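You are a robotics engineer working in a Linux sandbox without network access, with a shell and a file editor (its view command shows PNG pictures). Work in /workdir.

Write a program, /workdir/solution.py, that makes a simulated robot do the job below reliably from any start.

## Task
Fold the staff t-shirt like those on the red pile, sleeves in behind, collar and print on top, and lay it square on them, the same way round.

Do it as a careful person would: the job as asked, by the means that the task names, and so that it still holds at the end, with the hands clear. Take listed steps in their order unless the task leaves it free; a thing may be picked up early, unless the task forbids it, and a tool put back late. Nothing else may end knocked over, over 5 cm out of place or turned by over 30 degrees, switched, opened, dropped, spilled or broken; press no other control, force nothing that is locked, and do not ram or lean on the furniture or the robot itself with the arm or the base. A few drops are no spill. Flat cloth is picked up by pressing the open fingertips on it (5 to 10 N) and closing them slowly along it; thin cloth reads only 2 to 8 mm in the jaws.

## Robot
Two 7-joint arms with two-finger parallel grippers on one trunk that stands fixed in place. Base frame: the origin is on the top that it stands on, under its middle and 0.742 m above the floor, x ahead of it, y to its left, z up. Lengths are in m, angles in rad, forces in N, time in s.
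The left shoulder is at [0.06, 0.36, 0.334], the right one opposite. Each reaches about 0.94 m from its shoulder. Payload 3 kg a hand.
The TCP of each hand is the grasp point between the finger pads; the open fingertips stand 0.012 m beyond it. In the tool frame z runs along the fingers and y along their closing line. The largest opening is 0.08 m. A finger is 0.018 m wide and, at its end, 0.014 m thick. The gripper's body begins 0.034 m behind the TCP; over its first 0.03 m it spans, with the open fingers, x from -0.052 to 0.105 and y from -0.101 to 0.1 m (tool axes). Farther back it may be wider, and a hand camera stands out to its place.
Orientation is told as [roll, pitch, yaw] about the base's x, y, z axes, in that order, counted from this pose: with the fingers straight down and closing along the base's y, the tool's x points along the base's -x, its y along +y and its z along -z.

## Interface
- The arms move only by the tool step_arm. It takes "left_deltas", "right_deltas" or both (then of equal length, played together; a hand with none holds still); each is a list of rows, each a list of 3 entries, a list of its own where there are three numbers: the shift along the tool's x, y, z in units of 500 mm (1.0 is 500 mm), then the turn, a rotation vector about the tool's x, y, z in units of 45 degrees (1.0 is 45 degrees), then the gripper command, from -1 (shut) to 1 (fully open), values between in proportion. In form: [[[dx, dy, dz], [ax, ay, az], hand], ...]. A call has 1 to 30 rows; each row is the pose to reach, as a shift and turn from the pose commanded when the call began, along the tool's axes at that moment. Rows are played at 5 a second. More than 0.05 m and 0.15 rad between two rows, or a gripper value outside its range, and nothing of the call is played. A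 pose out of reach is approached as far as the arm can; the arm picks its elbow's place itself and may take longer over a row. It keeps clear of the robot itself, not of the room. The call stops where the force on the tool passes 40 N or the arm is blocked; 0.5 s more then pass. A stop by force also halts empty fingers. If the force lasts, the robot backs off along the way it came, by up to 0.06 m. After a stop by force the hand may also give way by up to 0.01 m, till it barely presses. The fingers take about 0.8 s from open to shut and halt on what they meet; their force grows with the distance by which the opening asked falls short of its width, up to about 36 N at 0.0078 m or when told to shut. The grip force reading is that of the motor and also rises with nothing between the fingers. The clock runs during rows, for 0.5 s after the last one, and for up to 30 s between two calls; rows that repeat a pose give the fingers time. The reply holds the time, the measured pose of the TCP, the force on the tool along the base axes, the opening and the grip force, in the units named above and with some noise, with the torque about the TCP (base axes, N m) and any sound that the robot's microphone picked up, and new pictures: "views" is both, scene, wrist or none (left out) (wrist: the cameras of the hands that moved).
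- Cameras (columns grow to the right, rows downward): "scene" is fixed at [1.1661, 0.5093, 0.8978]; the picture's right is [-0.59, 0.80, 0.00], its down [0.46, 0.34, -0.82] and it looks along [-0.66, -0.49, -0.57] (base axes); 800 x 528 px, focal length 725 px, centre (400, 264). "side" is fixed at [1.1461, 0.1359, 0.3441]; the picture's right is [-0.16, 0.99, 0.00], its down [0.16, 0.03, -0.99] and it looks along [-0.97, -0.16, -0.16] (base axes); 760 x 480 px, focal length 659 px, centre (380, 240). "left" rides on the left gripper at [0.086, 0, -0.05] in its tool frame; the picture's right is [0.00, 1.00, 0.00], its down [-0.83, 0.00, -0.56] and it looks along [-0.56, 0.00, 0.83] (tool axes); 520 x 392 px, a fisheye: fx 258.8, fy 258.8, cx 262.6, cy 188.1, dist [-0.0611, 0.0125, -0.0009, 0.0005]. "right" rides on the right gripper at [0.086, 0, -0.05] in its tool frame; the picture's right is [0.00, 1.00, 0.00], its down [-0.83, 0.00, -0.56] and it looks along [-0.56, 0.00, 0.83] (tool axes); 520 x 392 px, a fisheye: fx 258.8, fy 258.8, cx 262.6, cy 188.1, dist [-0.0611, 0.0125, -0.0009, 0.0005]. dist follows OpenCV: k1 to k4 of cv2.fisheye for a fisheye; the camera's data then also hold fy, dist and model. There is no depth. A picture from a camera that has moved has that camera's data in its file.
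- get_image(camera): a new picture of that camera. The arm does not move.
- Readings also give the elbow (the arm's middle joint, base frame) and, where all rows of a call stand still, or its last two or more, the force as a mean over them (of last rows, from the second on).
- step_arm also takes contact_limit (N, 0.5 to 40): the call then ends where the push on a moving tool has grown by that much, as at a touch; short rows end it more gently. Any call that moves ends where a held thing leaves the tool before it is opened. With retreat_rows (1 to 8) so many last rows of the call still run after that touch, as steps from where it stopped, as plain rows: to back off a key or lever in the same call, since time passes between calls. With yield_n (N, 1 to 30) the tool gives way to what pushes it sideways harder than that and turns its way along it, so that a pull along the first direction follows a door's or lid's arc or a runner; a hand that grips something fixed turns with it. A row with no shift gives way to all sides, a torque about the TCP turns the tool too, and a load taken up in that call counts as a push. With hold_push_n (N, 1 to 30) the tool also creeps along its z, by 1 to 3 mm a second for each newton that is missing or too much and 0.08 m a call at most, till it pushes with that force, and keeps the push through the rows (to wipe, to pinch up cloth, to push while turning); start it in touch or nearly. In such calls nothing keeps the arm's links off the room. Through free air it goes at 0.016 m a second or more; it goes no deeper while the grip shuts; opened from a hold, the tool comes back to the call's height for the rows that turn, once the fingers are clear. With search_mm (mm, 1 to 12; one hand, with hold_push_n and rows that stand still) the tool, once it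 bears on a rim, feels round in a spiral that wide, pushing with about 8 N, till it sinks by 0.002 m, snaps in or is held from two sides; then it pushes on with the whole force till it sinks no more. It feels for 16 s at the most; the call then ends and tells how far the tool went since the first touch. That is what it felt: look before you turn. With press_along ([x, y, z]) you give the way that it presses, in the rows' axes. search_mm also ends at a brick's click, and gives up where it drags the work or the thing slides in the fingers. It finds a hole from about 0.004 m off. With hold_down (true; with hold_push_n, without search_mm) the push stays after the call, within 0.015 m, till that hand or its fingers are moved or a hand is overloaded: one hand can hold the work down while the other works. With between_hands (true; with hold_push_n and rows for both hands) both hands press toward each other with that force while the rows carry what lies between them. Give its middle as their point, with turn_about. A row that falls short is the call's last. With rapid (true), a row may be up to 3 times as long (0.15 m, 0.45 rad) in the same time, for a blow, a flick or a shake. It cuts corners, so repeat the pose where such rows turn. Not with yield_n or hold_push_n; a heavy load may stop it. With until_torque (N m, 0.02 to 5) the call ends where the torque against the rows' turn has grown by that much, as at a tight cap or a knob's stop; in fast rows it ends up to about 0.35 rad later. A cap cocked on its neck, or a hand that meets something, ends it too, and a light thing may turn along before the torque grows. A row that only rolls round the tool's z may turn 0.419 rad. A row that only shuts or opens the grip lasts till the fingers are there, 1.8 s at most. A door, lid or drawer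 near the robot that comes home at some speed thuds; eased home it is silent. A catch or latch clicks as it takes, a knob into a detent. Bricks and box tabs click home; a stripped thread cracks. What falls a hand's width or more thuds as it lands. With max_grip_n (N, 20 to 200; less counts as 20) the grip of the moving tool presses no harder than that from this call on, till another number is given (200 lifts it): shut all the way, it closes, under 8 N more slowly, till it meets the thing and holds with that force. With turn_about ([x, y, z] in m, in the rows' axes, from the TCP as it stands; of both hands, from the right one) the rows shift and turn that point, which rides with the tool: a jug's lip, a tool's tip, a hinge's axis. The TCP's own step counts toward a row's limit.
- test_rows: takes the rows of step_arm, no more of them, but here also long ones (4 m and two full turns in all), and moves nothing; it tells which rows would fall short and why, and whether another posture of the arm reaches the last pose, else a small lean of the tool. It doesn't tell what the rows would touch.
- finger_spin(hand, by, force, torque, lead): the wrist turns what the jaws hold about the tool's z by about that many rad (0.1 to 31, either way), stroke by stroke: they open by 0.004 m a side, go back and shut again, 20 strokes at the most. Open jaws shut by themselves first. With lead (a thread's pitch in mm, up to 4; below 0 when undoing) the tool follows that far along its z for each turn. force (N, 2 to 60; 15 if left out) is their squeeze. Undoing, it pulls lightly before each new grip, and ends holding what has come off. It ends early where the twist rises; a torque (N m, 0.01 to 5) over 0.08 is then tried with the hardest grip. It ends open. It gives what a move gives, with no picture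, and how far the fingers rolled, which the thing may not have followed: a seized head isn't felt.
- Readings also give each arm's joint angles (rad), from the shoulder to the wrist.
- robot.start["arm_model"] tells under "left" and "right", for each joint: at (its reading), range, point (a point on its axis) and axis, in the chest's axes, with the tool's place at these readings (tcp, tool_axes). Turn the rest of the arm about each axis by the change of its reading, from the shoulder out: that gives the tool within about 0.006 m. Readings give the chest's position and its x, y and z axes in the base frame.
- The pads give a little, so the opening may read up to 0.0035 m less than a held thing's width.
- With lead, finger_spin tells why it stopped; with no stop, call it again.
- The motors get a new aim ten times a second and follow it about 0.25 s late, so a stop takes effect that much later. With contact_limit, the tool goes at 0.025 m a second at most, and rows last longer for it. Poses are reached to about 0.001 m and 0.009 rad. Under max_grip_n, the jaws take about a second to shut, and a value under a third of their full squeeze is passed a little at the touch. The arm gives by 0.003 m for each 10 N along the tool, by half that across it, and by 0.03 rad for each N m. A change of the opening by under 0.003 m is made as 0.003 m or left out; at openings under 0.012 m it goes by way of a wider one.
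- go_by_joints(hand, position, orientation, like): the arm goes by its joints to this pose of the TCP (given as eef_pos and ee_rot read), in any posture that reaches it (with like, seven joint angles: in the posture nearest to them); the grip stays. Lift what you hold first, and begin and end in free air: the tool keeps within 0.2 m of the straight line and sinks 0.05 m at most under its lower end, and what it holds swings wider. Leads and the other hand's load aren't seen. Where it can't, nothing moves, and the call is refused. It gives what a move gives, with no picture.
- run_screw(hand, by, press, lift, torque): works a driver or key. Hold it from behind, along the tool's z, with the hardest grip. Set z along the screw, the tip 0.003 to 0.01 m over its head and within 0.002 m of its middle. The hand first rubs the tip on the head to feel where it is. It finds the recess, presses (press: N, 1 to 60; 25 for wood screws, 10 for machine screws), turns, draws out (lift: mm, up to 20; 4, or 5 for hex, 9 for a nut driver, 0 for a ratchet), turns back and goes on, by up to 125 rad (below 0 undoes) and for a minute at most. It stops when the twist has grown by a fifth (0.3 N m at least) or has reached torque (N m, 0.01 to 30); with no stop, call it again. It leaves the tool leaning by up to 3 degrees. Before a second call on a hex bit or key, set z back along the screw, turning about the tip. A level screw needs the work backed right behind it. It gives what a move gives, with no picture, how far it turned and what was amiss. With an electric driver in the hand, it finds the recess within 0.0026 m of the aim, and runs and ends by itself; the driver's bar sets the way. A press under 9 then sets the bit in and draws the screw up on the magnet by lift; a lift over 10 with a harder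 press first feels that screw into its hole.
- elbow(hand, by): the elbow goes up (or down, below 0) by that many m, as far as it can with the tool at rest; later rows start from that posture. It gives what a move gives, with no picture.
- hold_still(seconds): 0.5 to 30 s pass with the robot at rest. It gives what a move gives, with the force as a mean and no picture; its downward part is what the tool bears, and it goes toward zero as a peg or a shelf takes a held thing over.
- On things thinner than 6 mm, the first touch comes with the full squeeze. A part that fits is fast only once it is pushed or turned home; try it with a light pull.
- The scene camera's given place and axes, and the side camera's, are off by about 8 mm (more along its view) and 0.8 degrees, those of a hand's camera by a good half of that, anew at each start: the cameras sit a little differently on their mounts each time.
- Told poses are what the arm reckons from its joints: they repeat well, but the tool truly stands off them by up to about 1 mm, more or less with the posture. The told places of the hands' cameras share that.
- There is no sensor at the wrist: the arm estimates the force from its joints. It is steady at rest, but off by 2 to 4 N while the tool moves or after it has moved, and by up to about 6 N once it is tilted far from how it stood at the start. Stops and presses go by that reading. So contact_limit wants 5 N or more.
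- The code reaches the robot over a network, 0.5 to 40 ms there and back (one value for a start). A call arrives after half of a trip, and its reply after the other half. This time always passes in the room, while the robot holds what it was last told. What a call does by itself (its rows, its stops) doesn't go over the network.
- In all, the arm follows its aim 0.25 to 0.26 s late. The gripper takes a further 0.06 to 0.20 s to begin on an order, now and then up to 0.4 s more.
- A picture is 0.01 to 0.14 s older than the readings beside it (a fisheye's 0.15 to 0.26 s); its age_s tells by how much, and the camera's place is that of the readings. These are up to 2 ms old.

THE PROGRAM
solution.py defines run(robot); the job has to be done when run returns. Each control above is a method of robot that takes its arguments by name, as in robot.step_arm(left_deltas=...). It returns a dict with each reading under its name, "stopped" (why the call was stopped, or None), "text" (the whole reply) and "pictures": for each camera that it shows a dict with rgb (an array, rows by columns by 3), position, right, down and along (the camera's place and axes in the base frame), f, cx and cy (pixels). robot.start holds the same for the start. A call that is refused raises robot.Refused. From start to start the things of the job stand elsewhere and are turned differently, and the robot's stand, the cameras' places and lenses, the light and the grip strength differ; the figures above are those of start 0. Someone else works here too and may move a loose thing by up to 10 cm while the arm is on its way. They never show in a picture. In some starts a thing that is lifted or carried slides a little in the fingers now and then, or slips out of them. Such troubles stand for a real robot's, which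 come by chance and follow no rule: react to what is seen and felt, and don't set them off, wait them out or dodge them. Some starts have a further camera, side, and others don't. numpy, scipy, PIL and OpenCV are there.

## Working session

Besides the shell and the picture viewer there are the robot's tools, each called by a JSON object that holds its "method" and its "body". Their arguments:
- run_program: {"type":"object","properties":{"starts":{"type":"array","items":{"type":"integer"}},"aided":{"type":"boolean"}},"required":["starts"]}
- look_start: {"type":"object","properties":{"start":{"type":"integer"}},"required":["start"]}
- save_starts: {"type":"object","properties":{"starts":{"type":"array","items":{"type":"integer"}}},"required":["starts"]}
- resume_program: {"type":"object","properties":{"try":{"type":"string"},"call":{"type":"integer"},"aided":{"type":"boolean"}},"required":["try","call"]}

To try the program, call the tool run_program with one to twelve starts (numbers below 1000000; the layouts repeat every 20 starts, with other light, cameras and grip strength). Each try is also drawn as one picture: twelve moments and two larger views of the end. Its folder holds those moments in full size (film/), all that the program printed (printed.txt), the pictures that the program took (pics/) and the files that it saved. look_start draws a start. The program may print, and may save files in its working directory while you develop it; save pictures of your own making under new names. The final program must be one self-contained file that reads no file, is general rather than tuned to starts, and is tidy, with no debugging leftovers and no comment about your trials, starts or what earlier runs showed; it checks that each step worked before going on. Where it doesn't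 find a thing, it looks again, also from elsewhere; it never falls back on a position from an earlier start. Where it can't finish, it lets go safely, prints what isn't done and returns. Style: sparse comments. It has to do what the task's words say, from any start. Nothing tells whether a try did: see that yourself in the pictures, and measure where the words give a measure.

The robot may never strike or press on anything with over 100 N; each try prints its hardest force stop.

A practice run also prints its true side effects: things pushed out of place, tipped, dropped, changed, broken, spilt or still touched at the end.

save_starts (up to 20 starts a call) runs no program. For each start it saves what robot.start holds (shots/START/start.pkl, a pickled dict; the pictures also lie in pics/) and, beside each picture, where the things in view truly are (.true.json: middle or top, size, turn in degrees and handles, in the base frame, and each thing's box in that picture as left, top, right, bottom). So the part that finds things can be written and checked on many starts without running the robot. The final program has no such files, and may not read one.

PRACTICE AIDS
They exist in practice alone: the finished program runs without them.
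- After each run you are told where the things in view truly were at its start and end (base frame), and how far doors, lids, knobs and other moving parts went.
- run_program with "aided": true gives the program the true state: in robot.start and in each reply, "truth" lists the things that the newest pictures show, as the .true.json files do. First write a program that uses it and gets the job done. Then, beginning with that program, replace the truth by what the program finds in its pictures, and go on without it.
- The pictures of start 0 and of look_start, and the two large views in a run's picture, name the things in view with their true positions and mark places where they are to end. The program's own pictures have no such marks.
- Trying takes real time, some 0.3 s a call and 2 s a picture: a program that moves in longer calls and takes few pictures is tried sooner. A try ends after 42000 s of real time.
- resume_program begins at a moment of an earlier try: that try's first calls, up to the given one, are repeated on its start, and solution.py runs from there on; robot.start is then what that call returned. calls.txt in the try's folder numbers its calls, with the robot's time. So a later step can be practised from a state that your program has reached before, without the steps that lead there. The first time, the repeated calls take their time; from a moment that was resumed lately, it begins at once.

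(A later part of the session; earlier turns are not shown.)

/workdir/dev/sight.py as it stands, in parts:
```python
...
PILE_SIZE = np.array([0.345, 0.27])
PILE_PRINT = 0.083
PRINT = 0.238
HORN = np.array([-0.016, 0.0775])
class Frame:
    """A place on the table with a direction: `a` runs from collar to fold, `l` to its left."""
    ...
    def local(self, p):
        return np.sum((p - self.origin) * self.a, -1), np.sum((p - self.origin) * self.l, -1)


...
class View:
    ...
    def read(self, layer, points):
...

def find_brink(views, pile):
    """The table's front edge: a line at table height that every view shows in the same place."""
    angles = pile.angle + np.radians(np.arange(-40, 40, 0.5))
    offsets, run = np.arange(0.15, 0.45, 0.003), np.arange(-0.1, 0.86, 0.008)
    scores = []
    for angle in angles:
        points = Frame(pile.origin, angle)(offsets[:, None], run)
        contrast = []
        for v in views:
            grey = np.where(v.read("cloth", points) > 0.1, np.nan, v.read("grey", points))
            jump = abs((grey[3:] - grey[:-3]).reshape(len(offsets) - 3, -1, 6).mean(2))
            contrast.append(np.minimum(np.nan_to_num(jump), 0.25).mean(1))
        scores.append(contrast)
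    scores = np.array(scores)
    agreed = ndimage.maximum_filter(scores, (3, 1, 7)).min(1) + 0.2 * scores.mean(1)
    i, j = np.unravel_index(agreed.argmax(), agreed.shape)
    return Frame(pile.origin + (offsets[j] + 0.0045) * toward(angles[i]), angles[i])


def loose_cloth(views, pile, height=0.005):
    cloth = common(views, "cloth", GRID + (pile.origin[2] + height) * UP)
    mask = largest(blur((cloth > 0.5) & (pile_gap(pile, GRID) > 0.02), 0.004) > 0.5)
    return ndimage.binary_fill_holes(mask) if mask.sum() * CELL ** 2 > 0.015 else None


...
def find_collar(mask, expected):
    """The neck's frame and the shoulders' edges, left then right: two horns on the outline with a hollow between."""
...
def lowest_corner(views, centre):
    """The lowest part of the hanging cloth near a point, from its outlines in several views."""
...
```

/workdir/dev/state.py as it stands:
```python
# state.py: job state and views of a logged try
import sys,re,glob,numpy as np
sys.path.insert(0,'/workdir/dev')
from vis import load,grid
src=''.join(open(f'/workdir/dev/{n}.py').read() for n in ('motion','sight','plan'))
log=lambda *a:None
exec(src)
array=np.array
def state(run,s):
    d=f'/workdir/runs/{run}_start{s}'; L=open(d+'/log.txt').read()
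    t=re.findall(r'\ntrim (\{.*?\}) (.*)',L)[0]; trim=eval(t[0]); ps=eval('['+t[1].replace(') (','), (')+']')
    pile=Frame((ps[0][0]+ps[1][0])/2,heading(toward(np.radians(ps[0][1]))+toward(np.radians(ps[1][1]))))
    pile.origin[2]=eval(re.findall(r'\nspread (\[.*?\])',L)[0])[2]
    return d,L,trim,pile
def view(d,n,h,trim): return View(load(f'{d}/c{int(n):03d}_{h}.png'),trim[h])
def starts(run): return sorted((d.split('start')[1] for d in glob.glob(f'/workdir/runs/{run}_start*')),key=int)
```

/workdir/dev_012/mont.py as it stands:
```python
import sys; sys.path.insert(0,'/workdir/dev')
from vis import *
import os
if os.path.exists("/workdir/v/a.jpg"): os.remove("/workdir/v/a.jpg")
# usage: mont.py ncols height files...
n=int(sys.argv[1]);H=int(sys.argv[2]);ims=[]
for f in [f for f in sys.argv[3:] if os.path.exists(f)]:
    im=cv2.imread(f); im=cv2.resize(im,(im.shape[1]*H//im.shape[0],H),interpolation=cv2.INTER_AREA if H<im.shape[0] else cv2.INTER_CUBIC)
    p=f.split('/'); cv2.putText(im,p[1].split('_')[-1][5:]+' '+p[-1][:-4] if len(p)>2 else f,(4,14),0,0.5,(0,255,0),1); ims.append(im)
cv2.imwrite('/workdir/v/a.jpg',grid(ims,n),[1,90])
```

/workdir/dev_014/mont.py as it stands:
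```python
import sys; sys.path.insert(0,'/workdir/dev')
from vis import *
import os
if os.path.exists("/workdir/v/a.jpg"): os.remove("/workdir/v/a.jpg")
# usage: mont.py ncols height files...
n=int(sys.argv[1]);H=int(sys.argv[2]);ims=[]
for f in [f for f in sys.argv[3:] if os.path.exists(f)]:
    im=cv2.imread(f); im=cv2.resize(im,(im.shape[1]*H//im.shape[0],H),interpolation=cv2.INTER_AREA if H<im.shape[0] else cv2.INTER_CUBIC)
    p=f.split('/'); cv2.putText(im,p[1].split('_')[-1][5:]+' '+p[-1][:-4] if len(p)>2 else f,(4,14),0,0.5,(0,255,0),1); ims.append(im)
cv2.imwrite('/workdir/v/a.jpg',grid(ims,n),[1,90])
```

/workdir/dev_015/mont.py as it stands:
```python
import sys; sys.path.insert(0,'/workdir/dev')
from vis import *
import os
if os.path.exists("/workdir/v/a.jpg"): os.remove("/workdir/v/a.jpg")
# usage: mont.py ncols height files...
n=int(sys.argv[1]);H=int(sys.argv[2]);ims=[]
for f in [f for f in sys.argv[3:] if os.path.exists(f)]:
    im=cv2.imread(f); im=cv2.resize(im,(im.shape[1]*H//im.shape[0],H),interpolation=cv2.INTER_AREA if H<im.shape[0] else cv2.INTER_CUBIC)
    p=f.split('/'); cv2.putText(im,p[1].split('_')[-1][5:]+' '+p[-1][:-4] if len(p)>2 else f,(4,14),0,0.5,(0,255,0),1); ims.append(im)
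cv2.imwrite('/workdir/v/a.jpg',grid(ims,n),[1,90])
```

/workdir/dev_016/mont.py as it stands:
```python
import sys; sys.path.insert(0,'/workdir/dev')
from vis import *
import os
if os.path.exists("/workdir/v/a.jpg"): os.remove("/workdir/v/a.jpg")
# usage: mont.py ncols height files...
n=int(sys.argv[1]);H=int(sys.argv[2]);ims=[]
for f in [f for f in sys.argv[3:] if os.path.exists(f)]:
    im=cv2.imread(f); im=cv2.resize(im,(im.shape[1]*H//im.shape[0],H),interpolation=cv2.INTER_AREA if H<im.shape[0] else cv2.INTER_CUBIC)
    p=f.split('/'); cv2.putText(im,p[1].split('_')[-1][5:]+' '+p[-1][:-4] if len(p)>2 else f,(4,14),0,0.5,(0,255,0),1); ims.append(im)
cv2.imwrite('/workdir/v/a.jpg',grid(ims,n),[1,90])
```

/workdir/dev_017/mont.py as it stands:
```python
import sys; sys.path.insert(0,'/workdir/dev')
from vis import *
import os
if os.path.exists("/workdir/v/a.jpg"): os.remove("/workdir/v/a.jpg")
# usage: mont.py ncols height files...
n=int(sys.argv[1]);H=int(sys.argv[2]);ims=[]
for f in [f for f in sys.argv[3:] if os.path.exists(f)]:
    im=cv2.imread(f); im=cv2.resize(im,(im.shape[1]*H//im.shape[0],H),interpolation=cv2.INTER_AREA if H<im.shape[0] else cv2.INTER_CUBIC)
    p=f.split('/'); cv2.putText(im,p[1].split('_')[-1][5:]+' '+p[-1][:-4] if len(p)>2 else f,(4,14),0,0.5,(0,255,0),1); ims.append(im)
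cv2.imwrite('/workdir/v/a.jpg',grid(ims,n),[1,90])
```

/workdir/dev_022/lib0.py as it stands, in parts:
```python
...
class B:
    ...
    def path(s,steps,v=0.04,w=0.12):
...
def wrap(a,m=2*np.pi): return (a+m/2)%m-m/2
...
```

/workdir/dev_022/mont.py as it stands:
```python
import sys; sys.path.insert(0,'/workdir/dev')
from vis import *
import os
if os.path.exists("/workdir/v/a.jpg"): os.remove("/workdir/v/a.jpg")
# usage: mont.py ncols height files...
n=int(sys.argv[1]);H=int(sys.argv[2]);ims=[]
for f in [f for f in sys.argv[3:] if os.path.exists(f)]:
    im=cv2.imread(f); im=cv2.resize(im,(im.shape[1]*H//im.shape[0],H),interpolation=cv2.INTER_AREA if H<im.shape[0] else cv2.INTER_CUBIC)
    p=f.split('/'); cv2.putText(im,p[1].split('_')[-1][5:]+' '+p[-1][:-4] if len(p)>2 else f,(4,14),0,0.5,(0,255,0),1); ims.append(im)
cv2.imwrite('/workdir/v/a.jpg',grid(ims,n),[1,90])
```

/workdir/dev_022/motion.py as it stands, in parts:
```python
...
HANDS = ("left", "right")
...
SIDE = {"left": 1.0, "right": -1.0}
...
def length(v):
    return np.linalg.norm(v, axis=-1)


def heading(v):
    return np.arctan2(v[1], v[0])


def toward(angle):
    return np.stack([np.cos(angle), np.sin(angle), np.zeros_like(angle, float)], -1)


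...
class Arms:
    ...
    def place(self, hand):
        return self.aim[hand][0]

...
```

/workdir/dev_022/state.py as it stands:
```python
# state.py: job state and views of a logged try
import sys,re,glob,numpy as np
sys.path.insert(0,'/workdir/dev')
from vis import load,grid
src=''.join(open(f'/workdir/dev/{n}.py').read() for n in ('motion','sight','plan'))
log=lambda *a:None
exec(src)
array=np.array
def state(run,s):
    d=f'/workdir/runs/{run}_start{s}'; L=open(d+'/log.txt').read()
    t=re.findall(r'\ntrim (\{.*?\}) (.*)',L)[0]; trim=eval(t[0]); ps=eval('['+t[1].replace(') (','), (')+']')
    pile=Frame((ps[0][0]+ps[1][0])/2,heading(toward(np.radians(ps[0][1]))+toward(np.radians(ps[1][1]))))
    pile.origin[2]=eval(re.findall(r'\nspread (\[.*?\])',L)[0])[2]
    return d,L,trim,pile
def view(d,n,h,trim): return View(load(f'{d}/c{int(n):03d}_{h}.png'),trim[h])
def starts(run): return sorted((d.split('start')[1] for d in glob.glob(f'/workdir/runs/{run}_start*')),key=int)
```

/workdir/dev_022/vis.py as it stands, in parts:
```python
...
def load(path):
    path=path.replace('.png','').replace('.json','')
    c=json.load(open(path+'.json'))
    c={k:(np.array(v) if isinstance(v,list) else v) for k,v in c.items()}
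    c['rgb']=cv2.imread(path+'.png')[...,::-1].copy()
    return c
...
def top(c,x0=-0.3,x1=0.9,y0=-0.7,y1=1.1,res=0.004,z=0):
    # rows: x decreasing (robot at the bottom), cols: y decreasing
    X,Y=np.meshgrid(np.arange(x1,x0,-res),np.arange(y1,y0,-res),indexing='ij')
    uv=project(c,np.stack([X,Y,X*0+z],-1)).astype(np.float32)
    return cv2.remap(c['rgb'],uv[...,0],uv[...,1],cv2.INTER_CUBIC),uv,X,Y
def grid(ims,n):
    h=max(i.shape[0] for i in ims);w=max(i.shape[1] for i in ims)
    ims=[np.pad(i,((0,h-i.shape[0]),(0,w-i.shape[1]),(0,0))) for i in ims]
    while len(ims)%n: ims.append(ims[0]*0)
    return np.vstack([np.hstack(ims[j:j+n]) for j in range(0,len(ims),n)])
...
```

View /workdir/v/a.jpg

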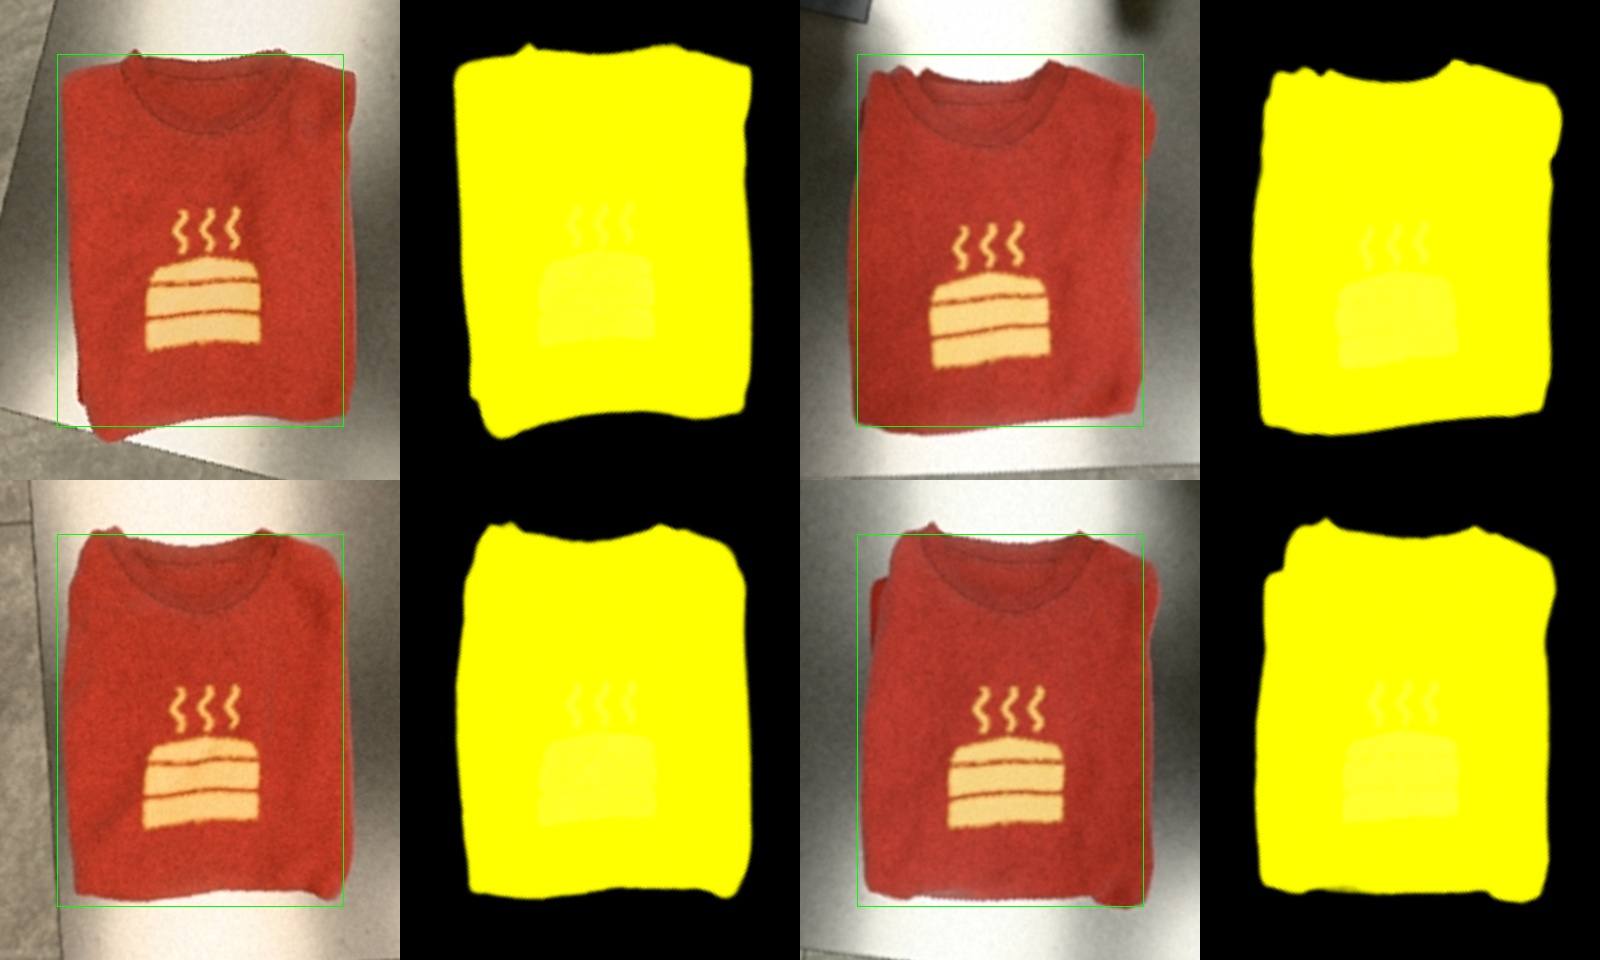

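```bash
cd /workdir && sed -i 's/^PILE_PRINT = 0.083/PILE_PRINT = 0.085/; s/^PRINT = 0.238/PRINT = 0.24/' dev/sight.py && cat > dev/t_low.py <<'E'
import sys,json; sys.path.insert(0,'/workdir/dev')
from state import *
for run in sys.argv[1:]:
  out=[]
  for s in starts(run):
    d,L,trim,pile=state(run,s)
    for m in re.finditer(r'\ncorner (\[.*?\])',L):
        ns=re.findall(r'# (\d+) \S*photograph t \S+ ([lr])',L[:m.start()])[-3:]
        c=lowest_corner([view(d,n,dict(l='left',r='right')[h],trim) for n,h in ns],np.array([.38,0,.3]))
        out.append('%s:%.0f'%(s,1000*length(c-eval(m[1]))))
  print(run,*out)
E
python3 dev/t_low.py 017 022; python3 dev/t_survey.py | cut -d' ' -f1,2,4-8,11- | cut -c1-110; cat dev/e9.py; cat runs/022_start39/calls.txt | sed -n 18,36p | cut -c1-100;  grep -v 'truth\|state' runs/022_start39/log.txt | sed -n 28,75p | cut -c1-170
```

```text
017 2:0 3:0 4:6 5:0 8:0 9:0 12:1 13:0 15:0 16:0 17:0 19:1
022 20:1 21:0 21:2 21:7 24:1 24:2 24:19 26:0 27:0 29:0 30:0 30:4 30:36 31:0 34:0 35:1 38:0 38:10 38:11 39:0
1.0 0 [-0. -1.] 0.5 [-0. -1.] 14.0 0.611 tip [0.006 0.017] over -0.082
0.98 1 [4. 4.] -0.9 [4. 4.] 2.1 0.581 tip [-0.016 -0.012] over -0.314
0.62 2 [2. 8.] -3.2 [2. 8.] 48.8 0.386 tip [-0.006 -0.022] over -0.322
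1.0 3 [ 4. -4.] -1.1 [ -1.1 brink 9.4 0.59 tip [-0.02  -0.021] over -0.319
0.79 4 [ 0. 13.] -2.0 [ -2.0 brink 46.0 0.377 tip [-0.004  0.02 ] over -0.084
0.42 5 [-21.  -4.] -0.9 [-21. -0.9 brink 44.1 0.443 tip [-0.004 -0.031] over -0.322
0.98 6 [ 0. -2.] -1.7 [ -1.7 brink 12.8 0.588 tip [-0.004 -0.01 ] over -0.313
0.58 7 [-5. 17.] -3.2 [-5. 17.] 100.3 -0.281 tip [-0.008  0.016] over 0.17
1.0 8 [-0. -8.] -0.8 [-0. -8.] 6.7 0.598 tip [0.013 0.008] over -0.076
0.96 9 [7. 0.] -0.8 [7. 0.] -4.3 0.579 tip [-0.013 -0.015] over -0.303
0.63 10 [-4. 10.] -3.1 [-4. 10.] 49.9 0.389 tip [ 0.001 -0.018] over -0.318
1.0 11 [ 7. -1.] -1.3 [ -1.3 brink 14.7 0.617 tip [0.003 0.009] over -0.088
0.42 12 [-1. 22.] 1.5 [-1. 22.] 55.0 0.402 tip [ 0.003 -0.028] over -0.314
0.98 13 [12. -1.] -0.4 [12. -1.] 8.6 0.596 tip [-0.007 -0.017] over -0.312
0.71 14 [10. 16.] -1.3 [10. 16.] 42.7 0.453 tip [ 0.003 -0.026] over -0.319
1.0 15 [8. 6.] -0.8 [8. 6.] 13.2 0.584 tip [-0.016 -0.013] over -0.318
0.62 16 [ 2. 20.] -0.8 [ -0.8 brink 57.2 0.396 tip [-0.007 -0.024] over -0.324
0.75 17 [-2. 15.] -2.2 [-2. 15.] 49.3 0.38 tip [-0.01   0.018] over -0.081
0.77 18 [ 0. 12.] -1.7 [ -1.7 brink 31.3 0.552 tip [-0.012 -0.024] over -0.319
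1.0 19 [13. -6.] -0.6 [13. -6.] -1.6 0.67 tip [-0.018 -0.018] over -0.32

def run(robot):
    job=Job(robot); A=job.arms
    p,yaw,tilt=CASE; p=np.array(p); job.table=p[2]
    h='right'; turn=down(yaw)@spin([0,tilt,0]); o=V['o']; p=p+V.get('a',0)*toward(yaw)+V.get('l',0)*toward(yaw+np.pi/2)
    job.go({h:(p+.042*UP,turn,o),'rows':4})
    idle=-A.aim[h][1][:,2]@A.reading[h+'_force']; push=float(np.clip(V.get('f',7.5)+idle,2,13)); log('V',V,push)
    A.move({h:(p-.005*UP,)},step=.004,contact_limit=5)
    for w in V.get('stages',[0.0]):
        if V.get('hold'): A.move({'rows':5,h:()},{h:(None,None,w)},hold_push_n=push,views='wrist')
        else:
            A.move({'rows':6,h:()},hold_push_n=push); A.move({h:(None,None,w)},views='wrist')
    W=(A.width(h),A.reading[h+'_force'],robot.shirt['own_corners'][1],robot.shirt['neck'])
    A.move({h:(A.place(h)+.13*UP,)},views='both')
    print(W,A.width(h),robot.shirt['own_corners'][1])
18 52.6 s elbow
19 55.1 s step_arm
20 58.5 s step_arm
21 59.8 s step_arm
22 62.8 s step_arm
23 64.1 s step_arm
24 65.6 s step_arm
25 70.3 s step_arm
26 72.8 s elbow
27 75.2 s step_arm
28 77.4 s step_arm
29 81.6 s step_arm
30 83.9 s step_arm
31 89.4 s step_arm
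32 90.8 s step_arm
33 93.5 s step_arm
34 97.3 s step_arm
35 100.4 s step_arm
36 103.9 s step_arm
# 19 fold_shirt/spread t 55.1 l[0.549, 0.506, 0.034] w0.0053 r[0.381, -0.112, 0.384] w0.003 ['scene']  
# 20 fold_shirt/spread t 58.5 r[0.504, -0.172, 0.083] w0.003   
# 21 fold_shirt/spread t 59.8 r[0.504, -0.172, 0.082] w0.0795   
# 22 look/photograph t 62.8 r[0.335, 0.211, 0.388] w0.0795 ['scene', 'right']  
collar 1.6779
neck [0.3375, 0.3224, -0.0059] -28.0799 [-0.003, 0.0111] [0.4819, 0.4603, 0.0] [0.2348, 0.1398, 0.0]
sleeve 0.2261 0.0047
# 23 take_shoulders/release_sleeve t 64.1 l[0.589, 0.5, 0.034] w0.0053   
# 24 take_shoulders/release_sleeve t 65.6 l[0.59, 0.5, 0.034] w0.08   
# 25 look/photograph t 70.3 l[0.42, 0.26, 0.37] w0.08 r[0.359, -0.689, 0.36] w0.0795 ['scene', 'right', 'left']  
# 26 look/raise_elbows t 72.8 r[0.36, -0.689, 0.36] w0.0795   ['right hand out of reach, approached as far as the arm can: row 1']
collar 1.5841
neck [0.3486, 0.3325, -0.0059] -31.4874 [0.0005, 0.0257] [0.5067, 0.4548, 0.0] [0.2334, 0.1528, 0.0]
pinch {'left': ([0.512, 0.438, -0.006], -1.26, 0.0, 0.0, 0.0), 'right': ([0.25, 0.145, -0.006], -0.45, 0.12, 0.0, 0.0)}
# 27 take_shoulders/pinch t 75.2 l[0.512, 0.437, 0.036] w0.05   
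# 28 pinch/touch t 77.4 l[0.512, 0.438, 0.013] w0.05  stopped in row 8 (left hand): the force on the tool changed by as much as was asked; the commanded pose now lies on 
# 29 take_shoulders/pinch t 81.6 r[0.246, 0.144, 0.038] w0.0495   
# 30 pinch/touch t 83.9 r[0.246, 0.144, 0.011] w0.0495  stopped in row 9 (right hand): the force on the tool changed by as much as was asked; the commanded pose now lies 
# 31 pinch/shut t 89.4 l[0.512, 0.438, 0.013] w0.0 r[0.246, 0.144, 0.011] w0.0045 ['scene', 'right', 'left']  
MISSED left
# 32 take_shoulders/pinch t 90.8 l[0.512, 0.438, 0.013] w0.05   
# 33 pinch/press_and_shut t 93.5 l[0.514, 0.438, 0.012] w0.0015 ['scene', 'left']  
flips {'left': 0, 'right': 0}
halve [0.28, 0.18, -0.0059] -10.0
# 34 halve/halve t 97.3 l[0.45, 0.372, 0.681] w0.0015 r[0.38, -0.011, 0.684] w0.0043   
# 35 halve/halve t 100.4 l[0.342, 0.391, 0.663] w0.0015 r[0.272, 0.007, 0.664] w0.0043 ['scene']  
# 36 halve/halve t 103.9 l[0.607, 0.344, 0.431] w0.0015 r[0.537, -0.04, 0.434] w0.0043   
# 37 halve/photograph t 104.8 l[0.607, 0.344, 0.431] w0.0015 r[0.537, -0.04, 0.434] w0.0043 ['scene', 'right', 'left']  
hem [nan, nan] [0.28, 0.18, -0.0059]
insist the hem does not lie straight [0.0, 0.0] 0.022
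# 38 halve/halve t 110.8 l[0.368, 0.362, 0.016] w0.0015 r[0.302, -0.022, 0.067] w0.0043 ['scene']  
# 39 halve/halve t 112.1 l[0.368, 0.357, 0.017] w0.0405 r[0.303, -0.017, 0.067] w0.04   
# 40 look/photograph t 116.2 l[0.502, 0.159, 0.367] w0.08 r[0.36, -0.689, 0.361] w0.08 ['scene', 'right', 'left']  
horn [0.0616, 0.0252] [0.2071, -0.0169]
insist the chest does not lie flat [0.1084, 0.0355] [0.022, 0.04]
SETBACK 0 the chest does not lie flat
# 41 regroup t 117.2 l[0.502, 0.159, 0.367] w0.08 r[0.36, -0.69, 0.361] w0.08   
# 42 pinch_beside_collar/look t 120.2 l[0.362, 0.69, 0.357] w0.08 r[0.36, -0.689, 0.361] w0.08   
pinch {'left': ([0.308, 0.271, -0.006], -0.17, -0.15, 0.48, 0.0)}
# 43 pinch_beside_collar/pinch t 123.8 l[0.306, 0.271, 0.034] w0.05   
# 44 pinch/touch t 126.0 l[0.307, 0.271, 0.009] w0.05  stopped in row 9 (left hand): the force on the tool changed by as much as was asked; the commanded pose now lies on
# 45 pinch/shut t 127.1 l[0.307, 0.271, 0.009] w0.0 ['scene', 'left']  
MISSED left
# 46 pinch_beside_collar/pinch t 128.4 l[0.307, 0.271, 0.009] w0.0503   
# 47 pinch/press_and_shut t 130.7 l[0.307, 0.272, 0.009] w0.0 ['scene', 'left']  
MISSED left
# 48 pinch_beside_collar/pinch t 132.6 l[0.307, 0.271, 0.009] w0.0602   
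# 49 pinch/press_and_shut t 134.9 l[0.307, 0.272, 0.009] w0.0 ['scene', 'left']  
```

```bash
cd /workdir && cat > /tmp/d.py <<'E'
import sys,json; sys.path.insert(0,'/workdir/dev')
from state import *
from vis import top
ims=[]
for d in (glob.glob('/workdir/runs/00[89]_start7')[0],'/workdir/runs/022_start27','/workdir/runs/022_start24'):
    for n,h in ((1,'left'),(1,'right'),(2,'right'),(4,'left')):
        try: ims.append(top(load(f'{d}/c{n:03d}_{h}.png'),-0.1,1.1,-0.7,0.7,0.003)[0])
        except Exception: ims.append(0*ims[0])
cv2.imwrite('/workdir/v/a.jpg',grid(ims,4)[...,::-1])
E
python3 /tmp/d.py
```

```text
(no output)
```

View /workdir/v/a.jpg

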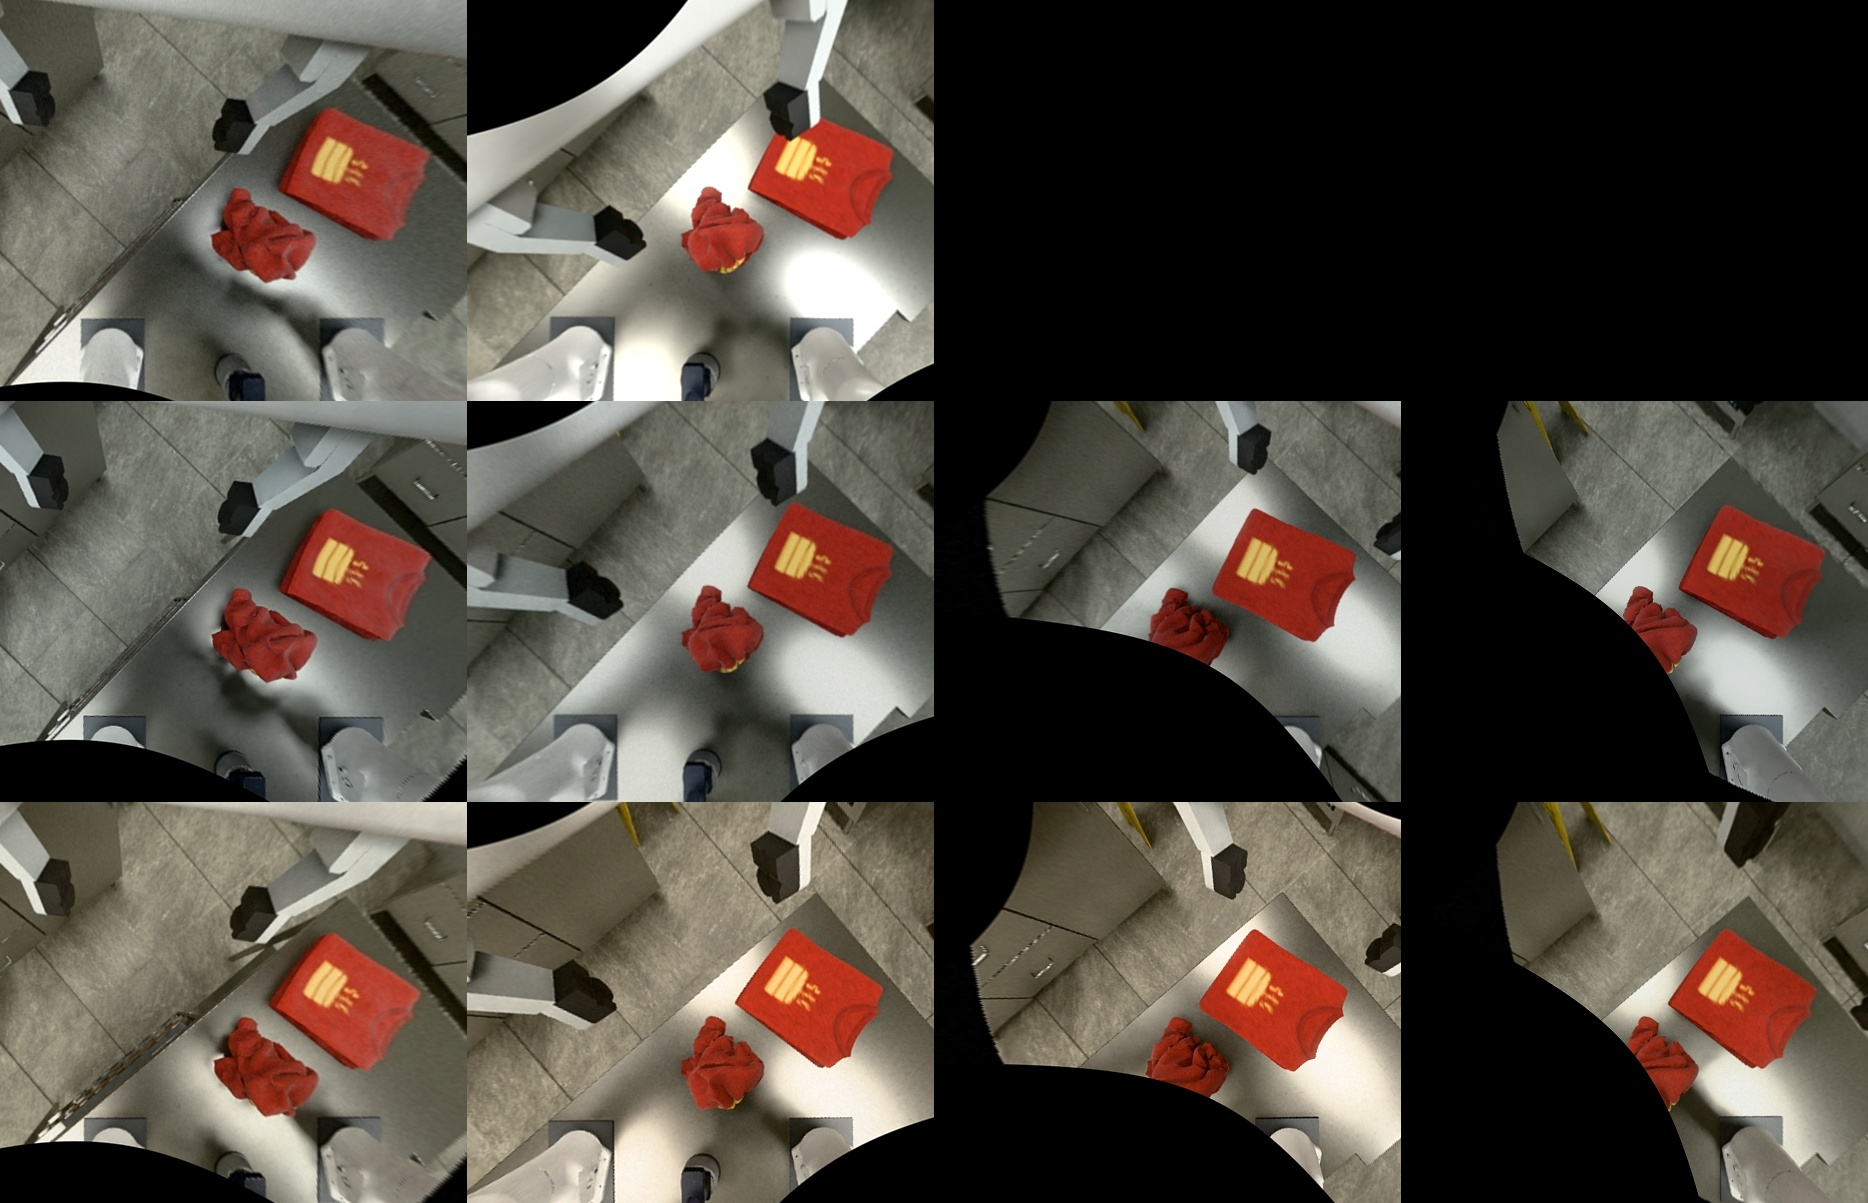

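```bash
cd /workdir && python3 - <<'E'
s=open('/workdir/dev/sight.py').read()
a=s.index('def find_brink'); b=s.index('def loose_cloth')
s=s[:a]+'''def find_brink(views, pile):
    """The table's front edge: a line at table height that several views show in the same place."""
    angles = pile.angle + np.radians(np.arange(-40, 40, 0.5))
    offsets, run = np.arange(0.15, 0.5, 0.003), np.arange(-0.2, 0.76, 0.008)
    scores = []
    for angle in angles:
        points = Frame(pile.origin, angle)(offsets[:, None], run)
        contrast = []
        for v in views:
            grey = np.where((v.read("cloth", points) > 0.1) | (points[..., 0] < 0.17), np.nan, v.read("grey", points))
            jump = abs((grey[3:] - grey[:-3]).reshape(len(offsets) - 3, -1, 6).mean(2))
            contrast.append(np.minimum(np.nan_to_num(jump), 0.25).mean(1))
        scores.append(contrast)
    scores = np.array(scores)
    agreed = np.sort(ndimage.maximum_filter(scores, (3, 1, 5)), 1)[:, :-1].mean(1) + 0.2 * scores.mean(1)
    i, j = np.unravel_index(agreed.argmax(), agreed.shape)
    rest=agreed.copy(); rest[max(0,i-16):i+16,max(0,j-12):j+12]=0; log('brink',agreed.max(),rest.max())  #dev
    return Frame(pile.origin + (offsets[j] + 0.0045) * toward(angles[i]), angles[i])


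'''+s[b:]
open('/workdir/dev/sight.py','w').write(s)
E
cat > dev/t_brink.py <<'E'
import sys,json,pickle,time; sys.path.insert(0,'/workdir/dev')
import state as S
from state import *
S.log=lambda *a:a[0]=='brink' and print('%.3f %.3f'%a[1:],end=' ')
for run in sys.argv[1:]:
  for s in starts(run):
    try: d,L,trim,pile=state(run,s)
    except Exception: continue
    ns=[int(n) for n in re.findall(r'# (\d+) look/photo',L)[:4]]; t=time.time()
    vs=[view(d,n,h,trim) for n,h in zip([ns[0]]+ns,('left','right','right','right','left'))]
    b=find_brink(vs,pile); print(run,s,int(s)%20,'%.1f %.3f gap %.3f'%(np.degrees(wrap(b.angle)),b.origin@b.a,-b.local(pile.origin)[0]),round(time.time()-t,1))
E
python3 dev/t_brink.py 015 016 017 022 | sort -k5n
```

```text
0.187 0.050 022 20 0 13.9 0.613 gap 0.251 2.3
0.193 0.057 015 0 0 14.6 0.614 gap 0.254 2.2
0.190 0.059 022 21 1 2.2 0.587 gap 0.239 2.2
0.206 0.053 015 1 1 1.9 0.586 gap 0.236 2.3
0.172 0.055 017 2 2 49.7 0.385 gap 0.236 2.2
0.172 0.056 015 2 2 49.6 0.386 gap 0.236 2.1
0.174 0.056 016 2 2 48.9 0.388 gap 0.230 2.2
0.177 0.060 017 3 3 9.1 0.596 gap 0.275 2.2
0.179 0.060 016 3 3 9.1 0.596 gap 0.275 2.2
0.197 0.059 015 3 3 9.3 0.598 gap 0.278 2.3
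0.171 0.054 022 24 4 40.2 0.412 gap 0.232 1.9
0.182 0.053 015 4 4 39.7 0.413 gap 0.230 2.0
0.182 0.053 017 4 4 39.6 0.413 gap 0.230 2.1
0.183 0.052 016 4 4 39.7 0.413 gap 0.230 2.1
0.159 0.047 016 5 5 42.6 0.456 gap 0.278 2.2
0.166 0.047 017 5 5 42.6 0.459 gap 0.281 2.0
0.171 0.057 022 26 6 14.8 0.586 gap 0.254 2.1
0.160 0.049 022 27 7 45.6 0.451 gap 0.293 1.9
0.160 0.050 015 7 7 45.9 0.449 gap 0.296 1.9
0.199 0.058 016 8 8 8.1 0.605 gap 0.245 2.3
0.202 0.061 017 8 8 8.1 0.608 gap 0.248 2.1
0.177 0.054 016 9 9 -4.4 0.593 gap 0.215 2.3
0.177 0.055 017 9 9 -4.3 0.591 gap 0.215 1.9
0.202 0.061 022 29 9 -3.4 0.592 gap 0.217 2.0
0.163 0.050 015 10 10 49.7 0.388 gap 0.281 2.0
0.163 0.050 022 30 10 49.7 0.388 gap 0.281 2.2
0.179 0.055 022 31 11 13.5 0.615 gap 0.272 2.4
0.189 0.060 015 11 11 13.0 0.624 gap 0.278 2.0
0.166 0.051 017 12 12 55.0 0.409 gap 0.218 1.9
0.182 0.058 015 13 13 8.2 0.596 gap 0.248 1.9
0.182 0.058 016 13 13 8.1 0.596 gap 0.248 2.3
0.185 0.058 017 13 13 8.1 0.595 gap 0.248 1.3
0.181 0.056 022 34 14 43.3 0.446 gap 0.245 2.1
0.164 0.045 016 15 15 13.1 0.585 gap 0.290 2.3
0.164 0.046 017 15 15 13.2 0.585 gap 0.290 1.4
0.166 0.047 022 35 15 13.1 0.585 gap 0.290 1.9
0.168 0.048 015 15 15 13.2 0.585 gap 0.290 2.2
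0.157 0.063 016 16 16 57.2 0.394 gap 0.278 1.9
0.160 0.062 017 16 16 57.1 0.397 gap 0.281 1.4
0.153 0.047 016 17 17 49.0 0.388 gap 0.305 2.0
0.153 0.048 017 17 17 49.0 0.388 gap 0.305 1.7
0.155 0.048 015 17 17 49.1 0.387 gap 0.305 2.2
0.139 0.063 022 38 18 30.9 0.562 gap 0.272 1.9
0.147 0.065 015 18 18 31.2 0.555 gap 0.269 2.2
0.164 0.051 016 19 19 -2.8 0.666 gap 0.293 2.3
0.166 0.050 017 19 19 -2.6 0.669 gap 0.296 2.3
0.169 0.047 022 39 19 -2.5 0.664 gap 0.293 2.1
```

```bash
cd /workdir && grep -h '^hem' runs/017_start*/log.txt | cut -c1-22 | tr '\n' ' '; cat > /tmp/e.py <<'E'
import sys,json; sys.path.insert(0,'/workdir/dev')
from state import *
for run in ('016','017','022'):
  for s in starts(run):
    d,L,trim,pile=state(run,s); out=[]
    for m in list(re.finditer(r'\ncollar (\S+)\nneck (\[.*?\]) (\S+)',L)):
        n=int(re.findall(r'# (\d+) \S*photo',L[:m.start()])[-1]); h=[h for h in HANDS if glob.glob(f'{d}/c{n:03d}_{h}.png') and abs(load(f'{d}/c{n:03d}_{h}.png')['position'][1])<.55][0]
        f=Frame(eval(m[2]),np.radians(float(m[3]))); r=find_collar(loose_cloth([view(d,n,h,trim)],pile),f)
        if not r: out.append('none'); continue
        neck,e=r; sl=[SIDE[h]*wrap(neck.angle+SIDE[h]*np.pi/2-heading(x[45]-x[8])) for h,x in zip(HANDS,e)]
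        out.append('%s: L %.2f R %.2f sum %.2f w %.3f'%(m[1][:4],*sl,sum(sl),length(e[0][0]-e[1][0])))
    print(run,s,' | '.join(out))
E
python3 /tmp/e.py
```

```text
hem [0.044, 0.252] [0. hem [0.046, 0.236] [0. hem [0.02, 0.221] [0.2 hem [0.018, 0.225] [0. hem [0.039, 0.224] [0. hem [0.12, 0.264] [0.3 hem [0.005, 0.205] [0. hem [0.027, 0.215] [0. hem [0.051, 0.222] [0. hem [0.062, 0.257] [0. hem [0.051, 0.221] [0. hem [nan, nan] [0.22,  016 2 1.05: L 0.47 R 0.39 sum 0.86 w 0.153
016 3 0.39: L 0.39 R 0.45 sum 0.84 w 0.158
016 4 1.56: L 0.59 R 0.09 sum 0.68 w 0.146
016 5 0.59: L 0.43 R 0.40 sum 0.83 w 0.150
016 8 
016 9 Traceback (most recent call last):
  File "/tmp/e.py", line 5, in <module>
    d,L,trim,pile=state(run,s); out=[]
                  ~~~~~^^^^^^^
  File "/workdir/dev/state.py", line 13, in state
    pile.origin[2]=eval(re.findall(r'\nspread (\[.*?\])',L)[0])[2]
                        ~~~~~~~~~~~~~~~~~~~~~~~~~~~~~~~~~~~^^^
IndexError: list index out of range
```

```bash
cd /workdir && sed -i "s/('016','017','022')/('017','022')/" /tmp/e.py && python3 /tmp/e.py
```

```text
017 2 0.68: L 0.43 R 0.45 sum 0.87 w 0.157 | 0.71: L 0.45 R 0.42 sum 0.87 w 0.160
017 3 0.56: L 0.34 R 0.41 sum 0.75 w 0.152 | 0.50: L 0.39 R 0.37 sum 0.76 w 0.153
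017 4 1.60: L 0.56 R 0.09 sum 0.65 w 0.149 | 1.63: L 0.59 R 0.07 sum 0.66 w 0.147
017 5 0.79: L 0.39 R 0.49 sum 0.88 w 0.154 | 0.77: L 0.40 R 0.48 sum 0.89 w 0.152
017 8 1.59: L 0.57 R 0.04 sum 0.61 w 0.147 | 1.65: L 0.61 R 0.01 sum 0.62 w 0.154
017 9 1.85: L 0.53 R -0.01 sum 0.52 w 0.133 | 1.93: L 0.57 R -0.04 sum 0.53 w 0.133
017 12 1.71: L 0.54 R 0.16 sum 0.70 w 0.148 | 1.79: L 0.56 R 0.14 sum 0.71 w 0.146
017 13 1.63: L 0.33 R 0.12 sum 0.46 w 0.129 | 1.58: L 0.37 R 0.11 sum 0.47 w 0.132
017 15 0.70: L 0.35 R 0.40 sum 0.74 w 0.153 | 0.63: L 0.41 R 0.39 sum 0.80 w 0.155
017 16 0.58: L 0.44 R 0.44 sum 0.88 w 0.154 | 0.61: L 0.43 R 0.44 sum 0.87 w 0.152
017 17 0.93: L 0.40 R 0.46 sum 0.86 w 0.141 | 0.78: L 0.42 R 0.47 sum 0.89 w 0.147
017 19 0.71: L 0.33 R 0.40 sum 0.74 w 0.150 | 0.69: L 0.37 R 0.38 sum 0.75 w 0.145
022 20 0.74: L 0.34 R 0.44 sum 0.78 w 0.150 | 0.70: L 0.41 R 0.42 sum 0.84 w 0.153
022 21 1.55: L 0.40 R 0.07 sum 0.47 w 0.137 | 1.41: L 0.49 R 0.04 sum 0.53 w 0.146 | 2.59: L 0.37 R 0.14 sum 0.51 w 0.131
022 24 1.69: L 0.59 R -0.02 sum 0.57 w 0.149 | 1.81: L 0.63 R -0.02 sum 0.60 w 0.149 | 2.62: L 0.50 R 0.03 sum 0.53 w 0.112
022 26 1.94: L 0.62 R -0.07 sum 0.55 w 0.142 | 2.12: L 0.68 R -0.08 sum 0.59 w 0.147
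022 27 0.80: L 0.39 R 0.42 sum 0.81 w 0.148 | 0.83: L 0.42 R 0.42 sum 0.84 w 0.147
022 29 0.85: L 0.32 R 0.43 sum 0.75 w 0.145 | 0.66: L 0.41 R 0.40 sum 0.80 w 0.150
022 30 1.77: L 0.60 R 0.07 sum 0.67 w 0.146 | 0.56: L 0.45 R 0.39 sum 0.84 w 0.155
022 31 0.95: L 0.43 R 0.40 sum 0.84 w 0.142 | 0.97: L 0.44 R 0.44 sum 0.88 w 0.150
022 34 0.87: L 0.43 R 0.46 sum 0.88 w 0.147 | 0.82: L 0.41 R 0.47 sum 0.88 w 0.150
022 35 1.32: L 0.41 R 0.10 sum 0.51 w 0.145 | 1.26: L 0.52 R 0.09 sum 0.61 w 0.142
022 38 0.61: L 0.42 R 0.45 sum 0.87 w 0.154 | 0.54: L 0.45 R 0.43 sum 0.87 w 0.154
022 39 1.67: L 0.55 R 0.00 sum 0.55 w 0.137 | 1.58: L 0.60 R 0.01 sum 0.61 w 0.144
```

```bash
cd /workdir && for r in 016 017 022; do for d in runs/${r}_start*; do echo -n "${d#runs/} "; grep -m1 'halve/halve\|fold_shirt/halve\|/halve' $d/log.txt | grep -o 'w0[.0-9]*' | tr '\n' ' '; grep -m1 -A3 'pinch/touch' $d/log.txt | grep -o '^# [0-9]* pinch/touch t [0-9.]* l[^w]*' | grep -o '[-0-9.]*\]' | tr '\n' ' '; grep -B12 -m1 '^flips' $d/log.txt | grep 'shut' | tail -1 | grep -o '[-0-9.]*\] w' | tr '\n' ' '; echo; done; done; python3 dev/mont.py 4 392 runs/022_start{21,39,29,20}/c031_left.png runs/022_start20/c030_left.png runs/022_start{39,29}/c033_left.png
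```

```text
016_start12 
016_start13 
016_start15 
016_start16 
016_start17 
016_start19 
016_start2 
016_start3 
016_start4 
016_start5 
016_start8 
016_start9 
017_start12 0.009] 0.01] w 0.012] w 
017_start13 0.007] 0.011] w 0.006] w 
017_start15 0.009] 0.007] w 0.007] w 
017_start16 0.012] 0.013] w 0.016] w 
017_start17 0.008] 0.009] w 0.009] w 
017_start19 0.016] 0.018] w 0.015] w 
017_start2 0.013] 0.016] w 0.017] w 
017_start3 0.01] 0.01] w 0.01] w 
017_start4 0.012] 0.014] w 0.015] w 
017_start5 0.008] 0.01] w 0.01] w 
017_start8 0.005] 0.007] w 0.008] w 
017_start9 0.012] 0.013] w 0.011] w 
022_start20 w0.004 w0.004 0.011] 0.012] w 0.012] w 
022_start21 w0.0033 w0.0039 0.014] 0.015] w 0.013] w 
022_start24 w0.004 w0.0043 0.008] 0.011] w 0.013] w 
022_start26 w0.0026 w0.0043 0.011] 0.01] w 0.011] w 
022_start27 w0.004 w0.004 0.01] 0.013] w 0.014] w 
022_start29 w0.0027 w0.0039 0.012] 0.011] w 
022_start30 w0.0032 w0.0038 0.008] 0.01] w 0.01] w 
022_start31 w0.0042 w0.004 0.016] 0.012] w 0.011] w 
022_start34 w0.0034 w0.0036 0.01] 0.012] w 0.012] w 
022_start35 w0.0035 w0.0032 0.017] 0.016] w 0.016] w 
022_start38 w0.0024 w0.0046 0.012] 0.013] w 0.013] w 
022_start39 w0.0015 w0.0043 0.01] 0.012] w 
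```

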